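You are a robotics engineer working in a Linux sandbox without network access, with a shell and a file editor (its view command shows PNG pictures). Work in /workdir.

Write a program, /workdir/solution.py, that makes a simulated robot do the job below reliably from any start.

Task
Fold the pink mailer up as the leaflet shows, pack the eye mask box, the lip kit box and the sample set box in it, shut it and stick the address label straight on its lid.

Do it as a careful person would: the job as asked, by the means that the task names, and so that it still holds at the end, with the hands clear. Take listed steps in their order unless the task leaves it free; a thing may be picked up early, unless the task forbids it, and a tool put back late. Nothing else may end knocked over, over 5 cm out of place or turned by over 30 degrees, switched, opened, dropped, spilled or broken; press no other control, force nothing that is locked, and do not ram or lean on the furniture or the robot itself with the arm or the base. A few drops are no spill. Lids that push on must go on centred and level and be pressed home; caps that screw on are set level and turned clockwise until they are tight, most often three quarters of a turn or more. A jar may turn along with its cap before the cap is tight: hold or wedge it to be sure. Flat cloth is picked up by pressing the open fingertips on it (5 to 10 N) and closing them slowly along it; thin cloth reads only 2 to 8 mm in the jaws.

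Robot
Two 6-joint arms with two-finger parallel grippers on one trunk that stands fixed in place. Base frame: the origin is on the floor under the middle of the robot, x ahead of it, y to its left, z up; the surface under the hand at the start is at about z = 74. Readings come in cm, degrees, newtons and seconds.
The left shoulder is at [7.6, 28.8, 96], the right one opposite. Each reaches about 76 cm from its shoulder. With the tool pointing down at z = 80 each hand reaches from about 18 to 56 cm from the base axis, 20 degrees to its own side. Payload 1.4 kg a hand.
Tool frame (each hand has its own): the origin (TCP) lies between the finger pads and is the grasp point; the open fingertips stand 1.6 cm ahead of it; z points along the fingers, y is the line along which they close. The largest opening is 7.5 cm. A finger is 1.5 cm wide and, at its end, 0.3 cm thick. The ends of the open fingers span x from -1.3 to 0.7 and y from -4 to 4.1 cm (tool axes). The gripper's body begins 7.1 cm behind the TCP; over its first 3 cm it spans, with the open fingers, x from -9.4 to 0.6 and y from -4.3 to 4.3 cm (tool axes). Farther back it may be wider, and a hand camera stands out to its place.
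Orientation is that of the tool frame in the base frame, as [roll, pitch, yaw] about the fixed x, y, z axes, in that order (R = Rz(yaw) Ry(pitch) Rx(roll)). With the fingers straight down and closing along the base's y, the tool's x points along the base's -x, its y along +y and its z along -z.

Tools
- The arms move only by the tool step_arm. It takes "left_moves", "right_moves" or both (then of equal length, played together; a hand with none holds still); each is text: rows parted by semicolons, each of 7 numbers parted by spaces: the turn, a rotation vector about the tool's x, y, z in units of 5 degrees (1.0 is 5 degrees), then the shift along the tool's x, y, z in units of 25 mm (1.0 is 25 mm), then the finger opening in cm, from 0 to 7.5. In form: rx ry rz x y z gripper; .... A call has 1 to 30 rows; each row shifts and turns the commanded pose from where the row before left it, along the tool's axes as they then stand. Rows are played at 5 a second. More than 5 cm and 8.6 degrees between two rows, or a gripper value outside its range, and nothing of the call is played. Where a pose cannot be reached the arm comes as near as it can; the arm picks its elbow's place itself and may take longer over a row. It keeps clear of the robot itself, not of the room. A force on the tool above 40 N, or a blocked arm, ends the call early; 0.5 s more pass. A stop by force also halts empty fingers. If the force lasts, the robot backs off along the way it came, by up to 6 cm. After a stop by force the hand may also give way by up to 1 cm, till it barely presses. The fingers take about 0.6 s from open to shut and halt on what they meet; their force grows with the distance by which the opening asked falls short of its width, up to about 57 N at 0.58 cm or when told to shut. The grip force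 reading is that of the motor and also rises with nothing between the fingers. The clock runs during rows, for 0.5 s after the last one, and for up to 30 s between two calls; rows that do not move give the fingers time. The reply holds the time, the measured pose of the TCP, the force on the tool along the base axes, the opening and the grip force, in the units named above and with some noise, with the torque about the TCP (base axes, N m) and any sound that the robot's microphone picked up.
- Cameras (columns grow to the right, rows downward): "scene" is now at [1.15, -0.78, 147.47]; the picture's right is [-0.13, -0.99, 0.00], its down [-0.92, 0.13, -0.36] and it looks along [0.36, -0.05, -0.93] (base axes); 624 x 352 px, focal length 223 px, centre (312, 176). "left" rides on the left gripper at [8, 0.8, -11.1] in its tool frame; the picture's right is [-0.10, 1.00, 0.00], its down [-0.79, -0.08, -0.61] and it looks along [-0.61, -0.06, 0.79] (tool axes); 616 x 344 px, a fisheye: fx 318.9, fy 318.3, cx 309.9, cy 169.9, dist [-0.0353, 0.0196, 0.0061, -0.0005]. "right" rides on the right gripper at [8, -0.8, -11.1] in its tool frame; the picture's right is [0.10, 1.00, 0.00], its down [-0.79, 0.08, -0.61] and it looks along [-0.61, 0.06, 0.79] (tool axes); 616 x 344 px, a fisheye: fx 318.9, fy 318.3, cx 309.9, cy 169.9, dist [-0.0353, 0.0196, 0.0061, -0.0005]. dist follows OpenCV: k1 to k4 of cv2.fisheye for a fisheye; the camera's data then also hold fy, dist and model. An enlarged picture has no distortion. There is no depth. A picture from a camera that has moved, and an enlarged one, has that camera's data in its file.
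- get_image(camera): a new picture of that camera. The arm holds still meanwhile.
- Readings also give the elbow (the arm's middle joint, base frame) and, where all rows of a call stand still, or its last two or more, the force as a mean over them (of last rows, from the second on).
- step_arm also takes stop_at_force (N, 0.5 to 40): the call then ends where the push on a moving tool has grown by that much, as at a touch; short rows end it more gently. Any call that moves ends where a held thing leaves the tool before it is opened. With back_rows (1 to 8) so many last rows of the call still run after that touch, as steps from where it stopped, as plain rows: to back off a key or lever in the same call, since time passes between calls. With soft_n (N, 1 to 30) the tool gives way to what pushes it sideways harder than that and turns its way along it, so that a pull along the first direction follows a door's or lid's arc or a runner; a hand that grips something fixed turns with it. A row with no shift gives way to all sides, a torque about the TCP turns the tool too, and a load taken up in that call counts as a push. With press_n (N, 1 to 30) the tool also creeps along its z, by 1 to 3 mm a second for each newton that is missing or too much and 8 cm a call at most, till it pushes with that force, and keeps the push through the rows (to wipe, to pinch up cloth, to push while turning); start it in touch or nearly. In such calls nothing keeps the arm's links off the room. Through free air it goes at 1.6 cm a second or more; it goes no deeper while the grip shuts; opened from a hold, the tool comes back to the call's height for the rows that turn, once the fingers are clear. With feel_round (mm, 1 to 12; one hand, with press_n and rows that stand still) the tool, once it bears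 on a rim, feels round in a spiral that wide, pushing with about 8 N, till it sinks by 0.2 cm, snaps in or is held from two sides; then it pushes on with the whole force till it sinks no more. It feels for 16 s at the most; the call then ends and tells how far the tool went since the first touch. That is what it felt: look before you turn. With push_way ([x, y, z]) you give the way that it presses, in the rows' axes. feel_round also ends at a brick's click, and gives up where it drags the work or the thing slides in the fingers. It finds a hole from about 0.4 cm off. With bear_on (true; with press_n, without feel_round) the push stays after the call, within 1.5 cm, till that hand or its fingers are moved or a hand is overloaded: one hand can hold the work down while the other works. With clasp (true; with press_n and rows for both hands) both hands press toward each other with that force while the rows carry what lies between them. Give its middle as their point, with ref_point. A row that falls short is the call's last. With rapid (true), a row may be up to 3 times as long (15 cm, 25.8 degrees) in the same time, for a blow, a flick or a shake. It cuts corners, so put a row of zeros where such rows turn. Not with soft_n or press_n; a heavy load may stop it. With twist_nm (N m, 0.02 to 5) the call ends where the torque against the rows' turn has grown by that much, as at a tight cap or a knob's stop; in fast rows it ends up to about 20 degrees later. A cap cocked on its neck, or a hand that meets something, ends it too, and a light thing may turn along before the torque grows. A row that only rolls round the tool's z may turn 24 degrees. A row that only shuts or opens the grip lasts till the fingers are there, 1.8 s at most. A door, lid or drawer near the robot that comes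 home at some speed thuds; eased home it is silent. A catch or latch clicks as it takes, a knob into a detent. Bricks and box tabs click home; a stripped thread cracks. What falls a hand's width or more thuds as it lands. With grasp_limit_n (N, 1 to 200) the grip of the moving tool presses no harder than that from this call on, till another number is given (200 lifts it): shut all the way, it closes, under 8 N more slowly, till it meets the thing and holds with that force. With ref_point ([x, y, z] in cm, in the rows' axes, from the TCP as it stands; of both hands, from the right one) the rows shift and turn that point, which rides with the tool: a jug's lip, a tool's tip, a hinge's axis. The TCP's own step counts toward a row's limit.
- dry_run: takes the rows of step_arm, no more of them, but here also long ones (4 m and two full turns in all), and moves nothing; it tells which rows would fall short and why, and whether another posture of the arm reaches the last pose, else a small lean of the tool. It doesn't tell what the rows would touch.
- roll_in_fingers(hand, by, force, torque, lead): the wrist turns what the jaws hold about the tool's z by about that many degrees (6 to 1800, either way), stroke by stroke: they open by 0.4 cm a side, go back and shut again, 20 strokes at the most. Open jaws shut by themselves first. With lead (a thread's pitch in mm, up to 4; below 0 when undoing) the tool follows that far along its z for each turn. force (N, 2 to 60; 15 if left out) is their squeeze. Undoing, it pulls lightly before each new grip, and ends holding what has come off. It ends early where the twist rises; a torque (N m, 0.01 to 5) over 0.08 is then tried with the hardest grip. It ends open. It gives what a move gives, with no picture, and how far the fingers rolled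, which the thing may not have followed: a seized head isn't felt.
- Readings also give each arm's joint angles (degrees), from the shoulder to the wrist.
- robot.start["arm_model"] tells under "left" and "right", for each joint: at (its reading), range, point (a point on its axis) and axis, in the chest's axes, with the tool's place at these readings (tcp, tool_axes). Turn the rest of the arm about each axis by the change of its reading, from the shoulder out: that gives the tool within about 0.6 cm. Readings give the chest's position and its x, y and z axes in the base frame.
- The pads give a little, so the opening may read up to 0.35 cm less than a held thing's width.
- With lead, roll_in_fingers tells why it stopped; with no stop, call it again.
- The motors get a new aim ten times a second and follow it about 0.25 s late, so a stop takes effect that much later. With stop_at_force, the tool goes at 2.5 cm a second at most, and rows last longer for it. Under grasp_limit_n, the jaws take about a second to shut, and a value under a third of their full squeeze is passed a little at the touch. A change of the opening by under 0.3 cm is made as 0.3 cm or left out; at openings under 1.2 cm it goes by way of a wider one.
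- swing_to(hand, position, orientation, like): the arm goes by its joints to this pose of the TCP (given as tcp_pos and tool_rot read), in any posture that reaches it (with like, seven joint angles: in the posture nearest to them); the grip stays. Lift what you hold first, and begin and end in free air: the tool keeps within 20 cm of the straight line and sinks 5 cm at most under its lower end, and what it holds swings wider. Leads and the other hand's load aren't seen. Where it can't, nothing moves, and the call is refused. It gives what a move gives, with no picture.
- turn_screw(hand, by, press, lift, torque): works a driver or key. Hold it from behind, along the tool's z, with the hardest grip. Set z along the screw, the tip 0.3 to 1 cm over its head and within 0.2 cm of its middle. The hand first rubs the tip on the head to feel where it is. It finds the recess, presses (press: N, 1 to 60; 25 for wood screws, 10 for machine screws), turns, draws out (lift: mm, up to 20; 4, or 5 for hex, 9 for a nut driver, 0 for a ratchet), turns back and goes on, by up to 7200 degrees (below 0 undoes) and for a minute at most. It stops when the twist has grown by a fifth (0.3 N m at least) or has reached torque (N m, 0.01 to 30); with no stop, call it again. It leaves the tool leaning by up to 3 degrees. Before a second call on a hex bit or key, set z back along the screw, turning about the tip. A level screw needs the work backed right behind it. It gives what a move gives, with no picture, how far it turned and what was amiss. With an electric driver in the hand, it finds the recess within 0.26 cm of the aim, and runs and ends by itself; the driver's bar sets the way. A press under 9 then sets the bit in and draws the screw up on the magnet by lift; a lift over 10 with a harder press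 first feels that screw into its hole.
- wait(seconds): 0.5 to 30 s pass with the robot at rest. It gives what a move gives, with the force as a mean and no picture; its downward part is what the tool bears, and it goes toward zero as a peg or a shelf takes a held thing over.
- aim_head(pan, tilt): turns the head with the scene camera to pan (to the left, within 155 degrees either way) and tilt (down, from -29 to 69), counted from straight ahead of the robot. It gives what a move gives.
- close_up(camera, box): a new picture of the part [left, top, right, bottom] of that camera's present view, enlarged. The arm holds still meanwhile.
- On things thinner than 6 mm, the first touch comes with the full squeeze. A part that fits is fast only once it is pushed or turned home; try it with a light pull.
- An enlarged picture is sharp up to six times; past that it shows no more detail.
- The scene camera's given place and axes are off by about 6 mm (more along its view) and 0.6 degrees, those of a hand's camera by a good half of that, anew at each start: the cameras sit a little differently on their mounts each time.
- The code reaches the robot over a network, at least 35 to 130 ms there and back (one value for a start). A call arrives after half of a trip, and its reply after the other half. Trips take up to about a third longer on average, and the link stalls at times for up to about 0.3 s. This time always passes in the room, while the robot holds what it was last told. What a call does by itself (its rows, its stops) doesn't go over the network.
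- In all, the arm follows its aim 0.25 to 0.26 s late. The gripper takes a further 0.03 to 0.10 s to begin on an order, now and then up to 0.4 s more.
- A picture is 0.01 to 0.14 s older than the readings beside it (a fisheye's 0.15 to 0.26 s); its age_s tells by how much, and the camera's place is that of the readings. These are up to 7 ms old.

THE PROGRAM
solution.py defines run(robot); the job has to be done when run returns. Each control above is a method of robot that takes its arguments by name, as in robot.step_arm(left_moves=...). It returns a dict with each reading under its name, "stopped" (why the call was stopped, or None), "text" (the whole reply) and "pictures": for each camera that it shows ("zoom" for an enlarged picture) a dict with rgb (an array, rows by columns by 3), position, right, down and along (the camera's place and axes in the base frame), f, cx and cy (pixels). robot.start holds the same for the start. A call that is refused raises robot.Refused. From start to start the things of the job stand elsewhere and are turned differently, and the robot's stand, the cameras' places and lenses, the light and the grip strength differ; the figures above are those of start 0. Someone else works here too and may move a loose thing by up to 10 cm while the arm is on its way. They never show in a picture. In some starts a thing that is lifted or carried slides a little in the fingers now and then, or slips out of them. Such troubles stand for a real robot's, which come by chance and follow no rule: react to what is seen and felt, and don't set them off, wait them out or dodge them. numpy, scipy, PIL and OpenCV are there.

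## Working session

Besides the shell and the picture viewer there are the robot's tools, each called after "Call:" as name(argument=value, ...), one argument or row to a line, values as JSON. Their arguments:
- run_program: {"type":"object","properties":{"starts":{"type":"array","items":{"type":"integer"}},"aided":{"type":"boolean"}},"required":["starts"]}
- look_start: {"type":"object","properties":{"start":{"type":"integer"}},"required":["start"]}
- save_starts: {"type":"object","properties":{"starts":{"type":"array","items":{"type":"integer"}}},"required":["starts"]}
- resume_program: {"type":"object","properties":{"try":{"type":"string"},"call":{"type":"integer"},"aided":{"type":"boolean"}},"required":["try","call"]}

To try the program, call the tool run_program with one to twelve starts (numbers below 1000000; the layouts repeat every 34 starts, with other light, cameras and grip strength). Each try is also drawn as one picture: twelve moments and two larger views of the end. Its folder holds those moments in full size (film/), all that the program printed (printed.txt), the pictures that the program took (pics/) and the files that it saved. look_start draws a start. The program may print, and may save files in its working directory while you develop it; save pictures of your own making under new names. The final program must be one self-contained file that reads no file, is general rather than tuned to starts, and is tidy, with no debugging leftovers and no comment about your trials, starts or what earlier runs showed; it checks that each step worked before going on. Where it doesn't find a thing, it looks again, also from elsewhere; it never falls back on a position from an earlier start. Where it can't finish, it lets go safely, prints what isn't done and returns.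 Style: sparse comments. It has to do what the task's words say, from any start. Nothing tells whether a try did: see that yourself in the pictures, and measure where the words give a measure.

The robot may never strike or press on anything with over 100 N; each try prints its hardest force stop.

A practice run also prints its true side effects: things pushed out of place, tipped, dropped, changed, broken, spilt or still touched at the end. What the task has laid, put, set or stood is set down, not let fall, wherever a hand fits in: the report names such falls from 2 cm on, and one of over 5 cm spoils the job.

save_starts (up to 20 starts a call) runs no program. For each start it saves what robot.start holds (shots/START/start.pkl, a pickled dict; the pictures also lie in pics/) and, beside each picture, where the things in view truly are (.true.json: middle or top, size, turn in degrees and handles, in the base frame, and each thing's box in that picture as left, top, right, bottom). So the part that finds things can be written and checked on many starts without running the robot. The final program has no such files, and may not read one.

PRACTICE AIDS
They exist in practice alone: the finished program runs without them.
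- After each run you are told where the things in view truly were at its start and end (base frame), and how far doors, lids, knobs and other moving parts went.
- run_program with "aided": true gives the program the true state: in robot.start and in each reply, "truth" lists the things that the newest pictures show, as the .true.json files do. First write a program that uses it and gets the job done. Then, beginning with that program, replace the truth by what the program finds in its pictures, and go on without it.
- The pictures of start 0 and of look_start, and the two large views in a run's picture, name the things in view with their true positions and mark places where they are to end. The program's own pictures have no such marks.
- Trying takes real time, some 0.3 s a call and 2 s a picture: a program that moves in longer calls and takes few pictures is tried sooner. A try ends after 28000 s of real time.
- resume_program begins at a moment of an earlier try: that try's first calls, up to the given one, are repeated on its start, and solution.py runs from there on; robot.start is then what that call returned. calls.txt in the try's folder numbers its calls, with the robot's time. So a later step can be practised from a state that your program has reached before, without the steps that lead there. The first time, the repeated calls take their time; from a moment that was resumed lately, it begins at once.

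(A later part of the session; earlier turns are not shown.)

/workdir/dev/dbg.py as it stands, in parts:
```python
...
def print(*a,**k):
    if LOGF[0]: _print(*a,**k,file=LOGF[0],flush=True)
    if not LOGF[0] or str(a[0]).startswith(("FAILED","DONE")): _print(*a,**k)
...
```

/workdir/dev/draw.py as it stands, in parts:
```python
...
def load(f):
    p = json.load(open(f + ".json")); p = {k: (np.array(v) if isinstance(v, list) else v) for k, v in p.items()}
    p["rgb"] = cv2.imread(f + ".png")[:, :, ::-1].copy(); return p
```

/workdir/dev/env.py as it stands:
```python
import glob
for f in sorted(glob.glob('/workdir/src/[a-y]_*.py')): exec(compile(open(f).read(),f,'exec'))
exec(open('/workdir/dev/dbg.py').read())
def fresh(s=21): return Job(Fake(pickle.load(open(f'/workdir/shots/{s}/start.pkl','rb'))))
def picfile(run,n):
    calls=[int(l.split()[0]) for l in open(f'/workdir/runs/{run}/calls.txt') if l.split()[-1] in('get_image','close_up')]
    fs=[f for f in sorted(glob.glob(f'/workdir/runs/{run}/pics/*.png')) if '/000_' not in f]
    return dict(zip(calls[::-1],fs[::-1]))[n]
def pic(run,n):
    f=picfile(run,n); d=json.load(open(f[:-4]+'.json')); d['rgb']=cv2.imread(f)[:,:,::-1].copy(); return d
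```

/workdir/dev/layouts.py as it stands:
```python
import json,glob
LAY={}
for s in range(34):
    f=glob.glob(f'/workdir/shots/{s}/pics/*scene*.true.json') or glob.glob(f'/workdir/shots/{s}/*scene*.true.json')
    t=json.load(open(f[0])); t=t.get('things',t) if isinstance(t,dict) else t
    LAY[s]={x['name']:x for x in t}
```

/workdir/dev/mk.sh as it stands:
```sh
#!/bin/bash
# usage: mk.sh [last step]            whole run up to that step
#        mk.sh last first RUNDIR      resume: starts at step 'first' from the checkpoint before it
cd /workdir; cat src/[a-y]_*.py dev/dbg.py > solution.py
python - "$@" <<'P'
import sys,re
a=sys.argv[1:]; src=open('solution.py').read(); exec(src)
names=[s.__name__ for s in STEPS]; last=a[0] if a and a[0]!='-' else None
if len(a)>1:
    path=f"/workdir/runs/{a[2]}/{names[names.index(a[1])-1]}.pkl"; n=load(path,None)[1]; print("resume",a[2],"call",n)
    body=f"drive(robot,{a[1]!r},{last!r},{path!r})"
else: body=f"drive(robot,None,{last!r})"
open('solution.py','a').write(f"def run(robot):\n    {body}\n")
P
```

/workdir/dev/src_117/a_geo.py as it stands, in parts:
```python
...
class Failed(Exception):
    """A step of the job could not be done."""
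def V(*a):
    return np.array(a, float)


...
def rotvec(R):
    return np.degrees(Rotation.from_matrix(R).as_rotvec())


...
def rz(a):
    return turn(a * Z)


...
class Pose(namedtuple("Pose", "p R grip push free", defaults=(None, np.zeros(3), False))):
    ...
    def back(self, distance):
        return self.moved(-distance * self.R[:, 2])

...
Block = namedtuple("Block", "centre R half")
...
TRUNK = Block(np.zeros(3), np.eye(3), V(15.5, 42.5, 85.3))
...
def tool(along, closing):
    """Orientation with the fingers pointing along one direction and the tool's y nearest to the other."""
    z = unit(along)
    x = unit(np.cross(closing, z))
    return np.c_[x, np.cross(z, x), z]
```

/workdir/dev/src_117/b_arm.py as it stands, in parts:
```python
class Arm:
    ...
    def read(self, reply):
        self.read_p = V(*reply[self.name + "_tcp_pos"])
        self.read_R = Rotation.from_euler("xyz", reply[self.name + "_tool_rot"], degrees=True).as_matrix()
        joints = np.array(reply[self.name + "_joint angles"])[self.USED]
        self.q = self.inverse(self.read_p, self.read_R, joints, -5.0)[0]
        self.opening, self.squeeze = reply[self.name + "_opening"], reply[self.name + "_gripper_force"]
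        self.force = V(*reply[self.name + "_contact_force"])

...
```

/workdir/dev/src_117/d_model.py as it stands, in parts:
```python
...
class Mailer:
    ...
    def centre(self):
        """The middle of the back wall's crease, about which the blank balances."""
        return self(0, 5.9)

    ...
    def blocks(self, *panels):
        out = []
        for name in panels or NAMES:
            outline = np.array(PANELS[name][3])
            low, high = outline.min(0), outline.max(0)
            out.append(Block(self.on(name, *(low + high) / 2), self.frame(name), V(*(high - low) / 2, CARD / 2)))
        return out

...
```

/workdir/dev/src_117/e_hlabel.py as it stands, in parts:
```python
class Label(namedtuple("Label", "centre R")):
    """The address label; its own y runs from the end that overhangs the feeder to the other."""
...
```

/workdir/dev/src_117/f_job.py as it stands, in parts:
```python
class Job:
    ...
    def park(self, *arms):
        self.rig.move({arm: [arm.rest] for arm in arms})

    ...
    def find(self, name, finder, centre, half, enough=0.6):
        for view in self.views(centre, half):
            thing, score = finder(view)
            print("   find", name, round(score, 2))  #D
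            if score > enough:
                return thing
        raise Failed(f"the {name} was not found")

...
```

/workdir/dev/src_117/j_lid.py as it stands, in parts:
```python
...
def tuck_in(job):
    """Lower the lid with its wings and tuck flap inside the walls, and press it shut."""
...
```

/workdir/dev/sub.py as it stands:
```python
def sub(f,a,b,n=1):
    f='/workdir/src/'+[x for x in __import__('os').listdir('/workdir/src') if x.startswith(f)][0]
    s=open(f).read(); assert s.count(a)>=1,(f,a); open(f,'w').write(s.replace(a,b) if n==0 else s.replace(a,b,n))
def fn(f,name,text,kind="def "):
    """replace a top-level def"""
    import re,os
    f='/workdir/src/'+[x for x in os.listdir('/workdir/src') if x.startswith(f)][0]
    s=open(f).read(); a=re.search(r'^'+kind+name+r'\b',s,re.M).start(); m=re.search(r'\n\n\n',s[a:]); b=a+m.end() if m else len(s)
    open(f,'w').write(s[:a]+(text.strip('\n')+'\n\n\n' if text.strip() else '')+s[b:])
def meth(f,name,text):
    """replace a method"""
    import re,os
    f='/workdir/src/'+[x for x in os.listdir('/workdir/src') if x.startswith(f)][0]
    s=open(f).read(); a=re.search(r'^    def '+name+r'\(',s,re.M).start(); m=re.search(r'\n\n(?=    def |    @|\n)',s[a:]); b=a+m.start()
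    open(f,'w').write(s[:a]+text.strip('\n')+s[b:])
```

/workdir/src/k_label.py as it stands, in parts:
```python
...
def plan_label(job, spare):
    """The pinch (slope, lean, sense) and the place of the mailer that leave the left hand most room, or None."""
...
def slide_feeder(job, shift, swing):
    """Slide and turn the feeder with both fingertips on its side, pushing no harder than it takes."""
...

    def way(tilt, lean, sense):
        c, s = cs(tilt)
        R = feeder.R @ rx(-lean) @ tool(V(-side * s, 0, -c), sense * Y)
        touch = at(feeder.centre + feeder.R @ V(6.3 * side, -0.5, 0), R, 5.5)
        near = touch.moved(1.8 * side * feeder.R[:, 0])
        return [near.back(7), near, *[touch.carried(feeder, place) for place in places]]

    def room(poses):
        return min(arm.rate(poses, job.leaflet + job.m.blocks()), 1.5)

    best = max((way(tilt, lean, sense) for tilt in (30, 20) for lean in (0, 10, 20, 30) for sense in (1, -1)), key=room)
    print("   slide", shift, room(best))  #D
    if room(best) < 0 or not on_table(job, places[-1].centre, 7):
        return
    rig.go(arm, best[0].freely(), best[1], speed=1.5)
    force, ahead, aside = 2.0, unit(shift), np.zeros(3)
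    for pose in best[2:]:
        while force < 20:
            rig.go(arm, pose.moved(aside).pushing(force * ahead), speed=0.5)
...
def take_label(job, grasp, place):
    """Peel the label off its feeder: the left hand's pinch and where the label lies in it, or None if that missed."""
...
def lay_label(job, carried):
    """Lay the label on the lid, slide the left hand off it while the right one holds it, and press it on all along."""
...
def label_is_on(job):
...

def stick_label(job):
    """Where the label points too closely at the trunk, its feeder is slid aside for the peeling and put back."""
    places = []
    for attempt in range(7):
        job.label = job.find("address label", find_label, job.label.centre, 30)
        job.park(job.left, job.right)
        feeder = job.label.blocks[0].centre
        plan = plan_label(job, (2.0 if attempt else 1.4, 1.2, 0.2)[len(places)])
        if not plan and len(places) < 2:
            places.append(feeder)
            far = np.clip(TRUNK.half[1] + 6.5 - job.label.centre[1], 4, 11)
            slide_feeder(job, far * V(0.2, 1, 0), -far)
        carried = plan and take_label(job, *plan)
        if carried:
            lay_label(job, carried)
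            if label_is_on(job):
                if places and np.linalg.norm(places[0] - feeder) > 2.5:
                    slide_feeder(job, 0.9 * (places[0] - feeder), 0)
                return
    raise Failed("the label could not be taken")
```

```bash
cd /workdir && cat > /tmp/ed.py <<'E'
exec(open('/workdir/dev/sub.py').read())
sub('k_l','''    def way(tilt, lean, sense):''','''    def way(tilt, lean):''')
sub('k_l','''tool(V(-side * s, 0, -c), sense * Y)''','''tool(V(-side * s, 0, -c), side * Y)''')
sub('k_l','''    best = max((way(tilt, lean, sense) for tilt in (30, 20) for lean in (0, 10, 20, 30) for sense in (1, -1)), key=room)''',
'''    best = max((way(tilt, lean) for tilt in (30, 20, 12) for lean in (0, 10, -10, 20, 30)), key=room)''')
fn('k_l','stick_label','''def stick_label(job):
    """Where the label points too closely at the trunk, its feeder is slid aside for the peeling and put back."""
    home, slides = None, 0
    for attempt in range(7):
        job.label = job.find("address label", find_label, job.label.centre, 30)
        job.park(job.left, job.right)
        feeder = job.label.blocks[0]
        plan = plan_label(job, (2.0 if attempt else 1.4, 1.2, 0.2)[slides])
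        if not plan and slides < 2:
            home, slides = home or feeder, slides + 1
            far = np.clip(TRUNK.half[1] + 5 - job.label.centre[1], 4, 11)
            slide_feeder(job, far * V(0.2, 1, 0), -far)
        carried = plan and take_label(job, *plan)
        if carried:
            lay_label(job, carried)
            if label_is_on(job):
                if home and np.linalg.norm(home.centre - feeder.centre) > 2.5:
                    slide_feeder(job, home.centre - feeder.centre, rotvec(home.R @ feeder.R.T)[2])
                return
    raise Failed("the label could not be taken")
''')
E
python /tmp/ed.py && dev/mk.sh - stick_label 117_start578; cat > /tmp/a.py <<'E'
exec(open('dev/env.py').read())
exec(open('dev/layouts.py').read())
job,n=load('runs/117_start578/tuck_in.pkl',None)
job.rig.go=None
def tr(shift,swing):
    try: slide_feeder(job,shift,swing); print('   refused')
    except TypeError: pass
for s in (0,12,11,28,31,18,33,23,3):
    L=LAY[s]['address label']; job.label=Label(V(*L['centre']),rz(L['yaw'])); print(s,L['centre'],L['yaw'])
    for spare in (2.0,1.4):
        if plan_label(job,spare): print('  ok at',spare); break
    if spare==2.0: continue
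    far = np.clip(TRUNK.half[1] + 5 - job.label.centre[1], 4, 11); home=job.label.blocks[0]
    tr(far * V(0.2, 1, 0), -far)
    to=Block(home.centre+far * V(0.2, 1, 0),rz(-far)@home.R,None)
    job.label=job.label.carried(home,to); plan_label(job,1.2)
    tr(home.centre-to.centre,far)
E
python /tmp/a.py
```

```text
resume 117_start578 call 273
0 [21.4, 38.8, 81.5] -83.0
   slide [1.74 8.7  0.  ] 1.5
   plan 3.2 (40, 12, -1) [47.  0.] -100
   slide [-1.74 -8.7   0.  ] 1.5
12 [23.9, 45.1, 81.5] -78.0
   slide [0.8 4.  0. ] 1.5
   plan 3.2 (40, 12, -1) [47.  0.] -100
   slide [-0.8 -4.   0. ] 1.5
11 [25.1, 46.1, 81.5] -114.0
   plan 3.2 (40, 12, -1) [47.  0.] -100
  ok at 2.0
28 [27.3, 39.9, 81.5] -120.0
   plan 3.2 (40, 12, -1) [47.  0.] -100
  ok at 2.0
31 [28.3, 40.9, 81.5] -98.0
   plan 2.2 (40, 24, -1) [47.  0.] -100
  ok at 1.4
   slide [1.32 6.6  0.  ] 1.5
   plan 3.2 (40, 12, -1) [47.  0.] -100
   slide [-1.32 -6.6   0.  ] 1.5
18 [29.2, 32.2, 81.5] -53.0
   plan 2.9 (68, 0, 1) [42.92  6.39] -81
  ok at 2.0
33 [29.3, 39.5, 81.5] -58.0
   plan 3.2 (60, -12, 1) [42.92  6.39] -81
  ok at 2.0
23 [29.6, 33.4, 81.5] -54.0
   plan 2.9 (68, 0, 1) [42.92  6.39] -81
  ok at 2.0
3 [29.7, 32.4, 81.5] -87.0
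   plan 2.5 (68, -12, 1) [42.92  6.39] -81
  ok at 1.4
   slide [ 2.2 11.   0. ] 1.5
   plan 3.2 (40, 12, -1) [47.  0.] -100
   slide [ -2.2 -11.    0. ] 1.5
```

Call:
resume_program(
  try="117_start578",
  call=273,
)

```text
start 578: the program ran to its end; ended at 743 s after 97 calls; force stops 0; side effects: none; picture: runs/119_start578/film.png
truly, at the start (base frame, cm): pink mailer middle [30.8, 7.3, 74.1], turned -103.0 degrees; eye mask box middle [32.4, -26.6, 74.8], turned 145.0 degrees; pink mailer inside top [31.2, 7.2, 74.3], turned -103.0 degrees; lip kit box middle [26.0, -43.5, 74.8], turned -168.0 degrees; sample set box middle [51.3, -22.8, 74.8], turned -83.0 degrees; address label middle [21.4, 38.8, 81.5], turned -83.0 degrees; pink mailer back wall middle [39.7, 5.3, 74.1], turned to -0.0 degrees (shut 90.0, open 0.0); pink mailer left outer wall middle [33.5, 19.5, 74.1], turned to -0.0 degrees (shut 90.0, open 0.0); pink mailer front wall middle [22.0, 9.2, 74.1], turned to 0.0 degrees (shut 90.0, open 0.0); pink mailer left back ear middle [42.1, 16.7, 74.1], turned to 0.0 degrees (shut 90.0, open 0.0); pink mailer left front ear middle [24.7, 20.6, 74.1], turned to -0.0 degrees (shut 90.0, open 0.0); pink mailer left wall top middle [34.3, 22.9, 74.1], turned to 0.0 degrees (shut 90.0, open 0.0); pink mailer right outer wall middle [28.1, -4.9, 74.1], turned to -0.0 degrees (shut 90.0, open 0.0); pink mailer right back ear middle [37.0, -6.0, 74.1], turned to 0.0 degrees (shut 90.0, open 0.0); pink mailer left inner wall middle [35.0, 26.2, 74.1], turned to 0.0 degrees (shut 90.0, open 0.0); pink mailer right front ear middle [19.6, -2.1, 74.1], turned to -0.0 degrees (shut 90.0, open 0.0)
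truly, at the end (base frame, cm): pink mailer middle [46.0, 0.0, 74.1], turned -98.0 degrees; address label middle [45.4, -2.3, 80.4], turned -98.0 degrees; label feeder middle [25.0, 38.2, 77.7], turned -86.0 degrees; mailer leaflet middle [58.4, 41.2, 87.3], turned -90.0 degrees; pink mailer right wall top middle [44.7, -8.9, 80.5], turned to 82.3 degrees (shut 90.0, open 0.0)
truly, parts that move: pink mailer back wall turns from 90 (shut) to 0 (open) degrees: -0 at the start, -0 to 91.1 on the way, 90.8 at the end; pink mailer left outer wall turns from 90 (shut) to 0 (open) degrees: -0 at the start, -0 to 90.4 on the way, 89.6 at the end; pink mailer front wall turns from 90 (shut) to 0 (open) degrees: 0 at the start, 0 to 89.4 on the way, 89.4 at the end; pink mailer left back ear turns from 90 (shut) to 0 (open) degrees: 0 at the start, 0 to 0 on the way, 0 at the end; pink mailer left front ear turns from 90 (shut) to 0 (open) degrees: -0 at the start, -0 to -0 on the way, -0 at the end; pink mailer left wall top turns from 90 (shut) to 0 (open) degrees: 0 at the start, 0 to 82 on the way, 82 at the end; pink mailer right outer wall turns from 90 (shut) to 0 (open) degrees: -0 at the start, -0 to 90.4 on the way, 89.6 at the end; pink mailer right back ear turns from 90 (shut) to 0 (open) degrees: 0 at the start, 0 to 0 on the way, 0 at the end
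DONE
```

```bash
cd /workdir && python - <<'E'
import cv2,numpy as np,glob
a=cv2.imread('/workdir/runs/119_start578/film.png')[618:980,:640]
b=cv2.resize(cv2.imread(sorted(glob.glob('/workdir/runs/119_start578/pics/*.png'))[-1]),(640,362))
cv2.imwrite('/workdir/m1.png',np.hstack([a,b]))
E
cat src/i_sides.py src/g_cartons.py src/g_ashove.py
```

```text
def carry_box(job, arm, x, y, yaw, free, press=5):
    """Carry the mailer by the pinch that the arm has on it and press it on the table; False if it has strayed."""
    m, pose = job.m, arm.pose.opened(0)
    goal = Mailer.lying(x, y, yaw, m.angles)
    there = pose.carried(m, goal)
    job.rig.go(arm, pose.moved(1.5 * Z), there.moved(1.5 * Z), there.pushing(-press * Z), speed=1.5)
    job.m = goal
    return job.look(free) < 2.8


def flap_pose(m, side, u, z, grip, tilt, lean):
    """The inner fingertip at that place in the middle of a side flap."""
    return at(m(side * u, -0.3, z), side_tool(m, side, tilt, lean), grip, side)


def flap_approach(m, side):
    under = flap_pose(m, side, 20, 1.8, 0, 52, 10)
    return [under.moved(4.0 * side * m.R[:, 0] + height * Z) for height in (8, 1.5)] + [under]


def side_pose(m, side, grip, tilt=0, height=1.5):
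    """A pinch of the folded side wall from above."""
    return at(m(side * 8.95, -0.3, height), side_tool(m, side, tilt, 25), grip)


def roll_side(job, side):
    """Roll a side flap over the ears and squeeze it till its tabs click into the floor; False if they do not."""
    rig, m, arm, end = job.rig, job.m, job.arm(side), "LR"[side > 0]
    holder, hold = arm.other, arm.other.goal
    aside = at(hold.p + hold.R @ TIP, turn(-5 * side * m.R[:, 1]) @ hold.R, 0, push=hold.push)
    above, *under = flap_approach(m, side)

    def poses(*places):
        return [flap_pose(m, side, *place) for place in places]

    rig.move({holder: [aside.moved(4 * Z)], arm: [above.freely()]}, speed=1.5)
    rig.go(arm, *under)
    see(job, "lifted")  #D
    rig.move({holder: [hold], arm: poses((19.2, 4.2, 0, 52, 12))}, speed=1.0, together=True)
    see(job, "under")  #D
    over = poses((17.1, 7.7, 0, 52, 14), (13.7, 10.2, 1, 52, 16), (10.2, 11, 4, 52, 18), (7.8, 10.4, 6.5, 54, 20),
                 (6.5, 8.8, 7, 56, 20), (6.5, 7.2, 6.6, 58, 20), (6.9, 6, 6, 60, 20))
    rig.go(arm, *over[:-1], over[-1].pushing(-5 * Z), speed=1.5)
    peek(job, arm, "pressed")  #D
    clicks = rig.clicks
    for pose in poses((5.6, 5.2, 6, 40, 22), (5, 3.8, 5.6, 20, 24), (5.6, 2.4, 4.4, 5, 25),
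                      (6.6, 1.7, 3.2, 0, 25), (7.9, 1.6, 1.6, 0, 25)):
        rig.go(arm, pose, speed=1.0, spin=5)
    peek(job, arm, "low")  #D
    for _ in range(4):
        rig.go(arm, *[side_pose(m, side, 0)] * 3, grasp_limit_n=200)
        print("   squeezed", arm.opening)  #D
        if not DOUBLE < arm.opening < 2.5:
            break
        rig.move({arm: [side_pose(m, side, 0, -11).pushing(-9 * Z)], holder: [aside]}, spin=3, together=True)
        rig.go(arm, side_pose(m, side, 1.5, -11), side_pose(m, side, 2.2, -11))
        rig.move({arm: [side_pose(m, side, 2.2)], holder: [hold]}, together=True)
        peek(job, arm, "open")  #D
        if rig.clicks > clicks:
            job.m = m.bent(**{"outer" + end: 90, "top" + end: 85, "inner" + end: 95})
            return True
    release(job, arm, opening=5, back=10)
    job.m = m.bent(**{"outer" + end: 45, "top" + end: 45, "inner" + end: 20})
    job.park(arm)
    job.look({"outer" + end: 13, "top" + end: 13, "inner" + end: 8})
    return False


def left_side(job):
    for _ in range(6):
        arrived = carry_box(job, job.right, 39, job.left_y, -88, dict(front=13, back=4, lid=1))
        if arrived and min(job.m["front"], job.m["back"]) > 81:
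            fold_ears(job, -1, 85, (6, 20))
            if walls_upright(job) and roll_side(job, -1):
                return
        if not walls_upright(job):
            regain_walls(job)
            clamp_walls(job)
    raise Failed("the left wall did not click home")


def hold_left_wall(job):
    for _ in range(3):
        pinch = side_pose(job.m, -1, 0, height=2.5)
        if job.left.opening > 2.5:
            job.rig.go(job.left, pinch.opened(3).back(8).freely())
        job.rig.go(job.left, pinch.opened(3), *[pinch] * 3, speed=2)
        print("   left wall", job.left.opening)  #D
        if DOUBLE < job.left.opening < 1.4:
            return
        release(job, job.left, opening=4, back=9)
        job.park(job.left)
        job.look(dict(front=2, back=4, lid=1), shift=2, spin=6)
    raise Failed("the left wall was missed")


def right_side(job):
    hold_left_wall(job)
    release(job, job.right, back=9)
    job.park(job.right)
    job.look(dict(front=2, back=4, lid=1))
    for _ in range(4):
        if job.left.opening < DOUBLE:
            release(job, job.left, opening=4, back=9)
            job.look(dict(front=2, back=4, lid=1), shift=2, spin=6)
            hold_left_wall(job)
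        carry_box(job, job.left, 39, 3, -92, dict(front=2, back=4, lid=1, earBR=8, earFR=8))
        fold_ears(job, 1, 80)
        if job.left.opening > DOUBLE and roll_side(job, 1):
            release(job, job.left, job.right, back=9)
            job.park(job.left, job.right)
            job.look(dict(front=1, back=4, lid=2, wingL=4, wingR=6, tuck=2))
            return
    raise Failed("the right wall did not click home")


def locate_carton(job, name):
    job.cartons[name] = job.find(name, lambda view: find_carton(view, name, job.table), V(44, -27, TABLE), 48, 0.7)


def carton_way(job, carton, goal, vias=(), cant=np.eye(3)):
    """Poses from over a carton, by its grasp and the via points, to its goal; None where the arm cannot do it."""
    arm, opening = job.right, min(carton.size[1] + 2.2, 7.5)
    blocks = job.wall + job.m.blocks("lid", "tuck", "wingR", "outerR", "front")
    start, end = (c.points((0, 0, -1)) + 0.35 * Z for c in (carton, goal))
    stops = [start + 2.8 * Z, *(vias or [end + 2.8 * Z])]
    best = (-np.inf, None)
    for along, lean in product((0, -2, 2), (15, 25, 5, 35, -8, 42, -20)):
        def grasp(point, heading, grip=0, cant=np.eye(3)):
            return at(point + along * rz(heading)[:, 0], cant @ ori(heading, lean), grip)

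        for heading in carton.yaw + V(0, 180):
            first = grasp(start, heading, opening)
            begin = [first.back(4.5).moved(1.5 * Z), first]
            if arm.rate(begin) < 0:
                continue
            for change in wrap(goal.yaw - heading, 180) + V(0, 180, -180):
                way = begin + [grasp(stops[0] + t * (stops[1] - stops[0]), heading + t * change)
                               for t in np.linspace(0, 1, 6)]
                way += [grasp(point, heading + change, 0, cant) for point in (*stops[2:], end)]
                room = min(arm.rate(way, blocks, floor=-0.5), 2.0)
                if room > -0.5 and arm.rate(way) > 0.3:
                    score = room - abs(change) / 600 - abs(along) / 5 - abs(lean - 12) / 50
                    best = max(best, (score, way), key=lambda option: option[0])
        if best[0] > 1.3:
            break
    return best[1]


def rake_carton(job, carton):
    """Drag a carton that cannot be grasped into the arm's reach, with the fingertips behind or on it."""
    arm, out = job.right, unit((carton.centre - V(42, -32, 0)) * (1, 1, 0))
    behind = carton.points((0, 0, -1)) + (((carton.rim() - carton.centre) @ out).max() + 2.3) * out + 0.4 * Z
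    for point, press in ((behind, 0), (behind - 1.3 * out, 0), (carton.points((0, 0, 1)), 7)):
        for tilt in (42, 16, -12, -25):
            pose = at(point, ori(bearing(point - arm.points[0]), tilt), 3.5)
            drag = [pose.moved(-t * out).pushing(-press * Z) for t in (0, 9)]
            way = [pose.moved(3.5 * Z), *drag, pose.moved(-8 * out + 6 * Z)]
            if arm.rate(way, job.wall) > 1.0 and arm.joints_for(pose)[0][2] < STIFF_ELBOW:
                job.rig.go(arm, way[0].freely(), *way[1:], speed=1.5)
                return


def move_carton(job, name, goal, *route):
    """Set a carton down at its goal; False if it has to be looked for again."""
    rig, arm, carton = job.rig, job.right, job.cartons[name]
    for _ in range(3):
        way = carton_way(job, carton, goal, *route)
        if not way:
            print("   RAKE", carton)  #D
            rake_carton(job, carton)
            return False
        rig.go(arm, way[0].freely(), way[0], way[0])
        found, share = refit_carton(rig.hand_view(arm), carton)
        print("   carton", carton.centre, round(carton.yaw), found.centre, round(found.yaw), round(share, 2))  #D
        if share < 0.5:
            return False
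        moved = np.linalg.norm(found.centre - carton.centre) > 2 or abs(wrap(found.yaw - carton.yaw, 180)) > 12
        job.cartons[name] = carton = found
        if not moved:
            break
    way = carton_way(job, carton, goal, *route)
    if moved or not way:
        return False

    def held():
        print("   held", arm.opening, carton.size[1], rig.reply["right_gripper_force"])  #D
        return abs(arm.opening - carton.size[1] + 0.1) < 0.6

    rig.go(arm, *[way[1].moved(height * Z) for height in (2.8, 1, 0.5, 0.2, 0)], speed=1.5)
    rig.go(arm, *[way[1].opened(0)] * 6, grasp_limit_n=12)
    for part in (way[2:-1], [way[-1].moved(0.5 * Z)]):
        if not held():
            rig.grip(arm, min(arm.opening + 1.2, 7.5))
            return False
        rig.go(arm, *part, speed=2)
    rest, free = way[-1].moved(-0.15 * Z), carton.size[1] + 1.2
    rig.go(arm, rest, speed=0.4)
    arrived = held()
    rig.go(arm, *[rest.opened(free)] * 3, way[-2].opened(free).back(0 if route else 3), grasp_limit_n=200)
    job.cartons[name] = goal
    return arrived


def parking_place(job, carton, limit):
    """A free spot on the table to the right of the limit, if possible one that the arm can take it to, or None."""
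    low, spots = job.table.centre - job.table.half, []
    others = [other.block for other in job.cartons.values() if other.name != carton.name] + job.m.blocks()
    for y in np.arange(limit - carton.size[1] / 2 - 1, low[1] + 3.5, -1.5):
        for x in np.arange(max(low[0] + 6, 32), 57):
            spot = Carton(carton.name, V(x, y, TABLE + carton.size[2] / 2), 0.0)
            if distance(others, spot.rim()).min() > 2.5 and np.hypot(x - 6, y + 30) < 52:
                spots += [spot] * all(np.linalg.norm(spot.centre - other.centre) > 6 for other in spots)
    return next((spot for spot in spots[:4] if carton_way(job, carton, spot)), spots and spots[0])


def clear_cartons(job):
    """Put the cartons that lie where the blank will be folded aside."""
    limit = min(job.left_y - 25, job.shift[1] - (29 if abs(wrap(job.m.yaw + 100)) < 50 else 33))
    for name in sorted(job.cartons, key=lambda name: job.cartons[name].centre[1]):
        for _ in range(4):
            carton = job.cartons[name]
            spot = carton.rim()[:, 1].max() > limit + 0.5 and parking_place(job, carton, limit)
            if not spot or move_carton(job, name, spot):
                break
            job.park(job.right)
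            locate_carton(job, name)


def in_mailer(job, carton):
    """Whether a carton that was found as if it stood on the table is in the mailer, where it shows farther back."""
    u, v, _ = job.m.local(carton.centre)
    return abs(u) < 9 and -6 < v < 8


def pack(job):
    """Stack the cartons in the mailer, each left of the last, so that the lid's right wing can swing down past them."""
    rig, level = job.rig, TABLE + CARD
    for (name, (size, *_)), u in zip(Carton.KINDS.items(), (-0.3, -0.9, -1.6)):
        for _ in range(6):
            job.park(job.right)
            job.look(dict(lid=2, wingL=4, wingR=6, tuck=2))
            locate_carton(job, name)
            m = job.m
            if in_mailer(job, job.cartons[name]):
                break
            goal = Carton(name, V(*m(u, 0.3)[:2], level + size[2] / 2 + 0.3), m.yaw)
            if move_carton(job, name, goal, [m(23, -2, 3.5), m(18, -1, 9), m(u, -0.2, 9)], turn(8 * m.R[:, 0])):
                rig.go(job.right, job.right.goal.moved(2 * Z - 5 * m.R[:, 1]))
                break
        else:
            raise Failed(f"the {name} could not be packed")
        del job.cartons[name]
        level += size[2]
    job.park(job.right)
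    job.look(dict(lid=2, wingL=4, wingR=6, tuck=2))
    view = rig.scene_view(V(44, -20, TABLE), 48)
    for name in Carton.KINDS:
        carton, share = find_carton(view, name, job.table)
        print("   left over", name, round(share, 2), job.m.local(carton.centre))  #D
        if share > 0.8 and not in_mailer(job, carton):
            raise Failed(f"the {name} is not in the mailer")


def apart(thing, other, spread=14.0):
    """How far apart two places of a thing are, counting its turn at the distance spread from its centre."""
    swing = np.radians(np.linalg.norm(rotvec(thing.R @ other.R.T)))
    return np.hypot(np.linalg.norm(thing.centre - other.centre), spread * swing)


def on_table(job, point, margin):
    return (np.abs(point - job.table.centre) < job.table.half - margin)[:2].all()


def finger_way(arm, points, blocks):
    """Poses of the closed fingertips along the points, or None where the arm cannot go there."""
    for tilt in (16, 26, 4):
        way = [at(p, ori(bearing(p - arm.points[0]), tilt), 0) for p in points]
        if arm.rate([way[0].moved(3 * Z), *way, way[-1].moved(3 * Z)], blocks, floor=1.0) > 1.0:
            return way
    return None


def shove(job, thing, goal, contacts, rim, spread, blocks):
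    """One push with a fingertip that brings a thing nearer to the goal; returns the place it should then have.

    contacts are points on its sides with their outward normals; spread is the mean lever of its friction.
    """
    start, options = Block(thing.centre, thing.R, None), []
    margin = min(1.5, distance(blocks, rim).min() - 0.2)
    for point, normal in contacts:
        spin = np.cross(normal, point - start.centre) / spread ** 2
        step = 2 / np.linalg.norm(np.cross(spin, point - start.centre) - normal)
        place, Q, tips = start, np.eye(3), [point + 2.2 * normal, point + 0.4 * normal]
        while len(tips) < 14 and distance(blocks, np.array(tips)).min() > 1.5:
            place = Block(place.centre - step * Q @ normal, turn(np.degrees(step * spin)) @ place.R, None)
            Q = place.R @ start.R.T
            tips = tips + [place.centre + Q @ (tips[1] - start.centre)]
            if distance(blocks, place.centre + (rim - start.centre) @ Q.T).min() < margin:
                break
            if on_table(job, place.centre, 8) and all(on_table(job, p, 1.5) for p in tips):
                options.append((apart(place, goal, spread), tips, place))
    for cost, tips, place in sorted(options, key=lambda option: option[0]):
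        if cost > apart(start, goal, spread) - 0.4:
            break
        for arm in sorted((job.left, job.right), key=lambda arm: -arm.side * tips[-1][1]):
            way = finger_way(arm, tips[::-1], blocks)
            if way:
                way, press = way[::-1], -4 * Z * (tips[0][2] < TABLE + 0.5)
                print("   shove", arm.name, tips[0], tips[-1], place.centre, round(bearing(place.R[:, 0])))  #D
                job.rig.go(arm, way[0].moved(4 * Z).freely(), way[0].moved(Z))
                job.rig.go(arm, *[pose.pushing(press) for pose in way], speed=1.2)
                job.rig.go(arm, way[-1].moved(0.5 * (way[-2].p - way[-1].p) + Z), way[-2].moved(5 * Z), arm.rest)
                return place
    return None
```

View /workdir/m1.png

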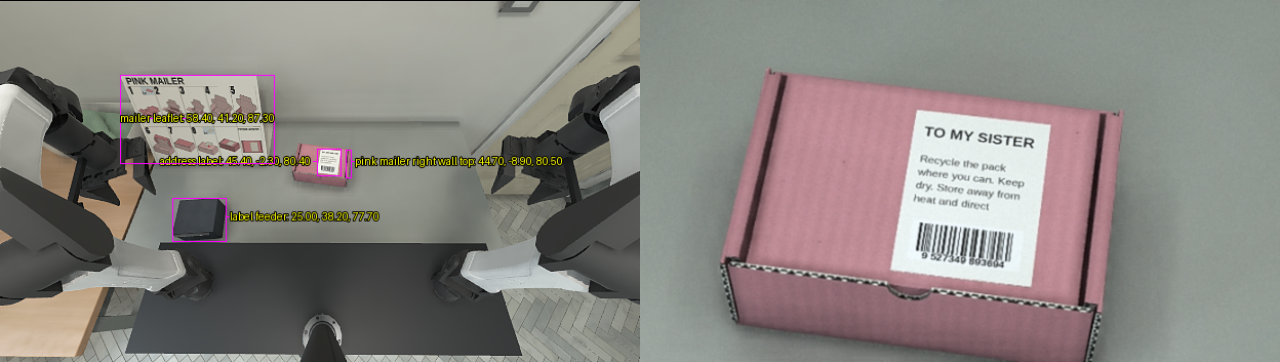

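```bash
cd /workdir && cat > /tmp/a.py <<'E'
exec(open('dev/env.py').read())
ims=[]
for d in sorted(glob.glob('runs/117_*')):
    run=d[5:]; log=open(d+'/log.txt').read()
    n=int(re.findall(r'   lid (\d+) ',log)[-1]); p=pic(run,n)
    rgb=cv2.GaussianBlur(p['rgb'].astype(np.float32),(0,0),0.8)+6; red=np.log(rgb[...,0]/rgb[...,1])
    mid=red[40:200,200:420]
    print(run,np.percentile(mid,(10,25,75,90)),re.findall(r'calibrated [\d.]+ \d+',log),re.findall(r'   lid \d+ (.*)',log),re.findall(r'   rim \d+ (.*)',log), re.findall(r'find address label (.*)',log))
E
python /tmp/a.py
```

```text
117_start130 [-0.01  0.    0.34  0.35] ['calibrated 0.78 8'] ['45 0.0 '] ['0.96 ', '0.93 '] ['0.9', '0.89']
117_start131 [-0.01  0.02  0.34  0.35] ['calibrated 0.7 8'] ['45 0.0 '] ['0.96 ', '0.95 '] ['0.91', '0.76']
117_start134 [0.06 0.08 0.39 0.4 ] ['calibrated 0.72 8'] ['45 0.0 '] ['0.98 ', '0.98 '] ['0.91', '0.9']
117_start510 [-0.06 -0.03  0.27  0.28] ['calibrated 0.76 8'] ['45 0.0 '] ['0.96 ', '0.85 '] ['0.85', '0.73', '0.8']
117_start516 [0.03 0.04 0.34 0.35] ['calibrated 0.62 8'] ['45 0.0 '] ['0.95 ', '0.86 '] ['0.91', '0.86']
117_start523 [0.02 0.04 0.36 0.37] ['calibrated 0.75 8'] ['45 0.0 '] ['0.94 ', '0.95 '] ['0.89', '0.89']
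117_start525 [-0.03 -0.01  0.32  0.33] ['calibrated 0.73 8'] ['45 0.0 '] ['0.96 ', '0.94 '] ['0.9', '0.88']
117_start559 [-0.01  0.02  0.31  0.34] ['calibrated 0.73 8'] ['45 0.0 '] ['0.96 ', '0.94 '] ['0.88', '0.91']
117_start578 [0.02 0.05 0.37 0.38] ['calibrated 0.76 8'] ['45 0.0 '] ['0.94 ', '0.87 '] ['0.82', '0.78', '0.84', '0.83', '0.83', '0.83']
117_start580 [0.04 0.06 0.41 0.41] ['calibrated 0.76 8'] ['45 0.0 '] ['0.93 ', '0.92 '] ['0.86', '0.89']Traceback (most recent call last):
  File "/tmp/a.py", line 5, in <module>
    n=int(re.findall(r'   lid (\d+) ',log)[-1]); p=pic(run,n)
                                                   ~~~^^^^^^^
  File "<string>", line 10, in pic
  File "<string>", line 8, in picfile
KeyError: 285
```

```bash
cd /workdir && dev/mk.sh
```

```text
(no output)
```

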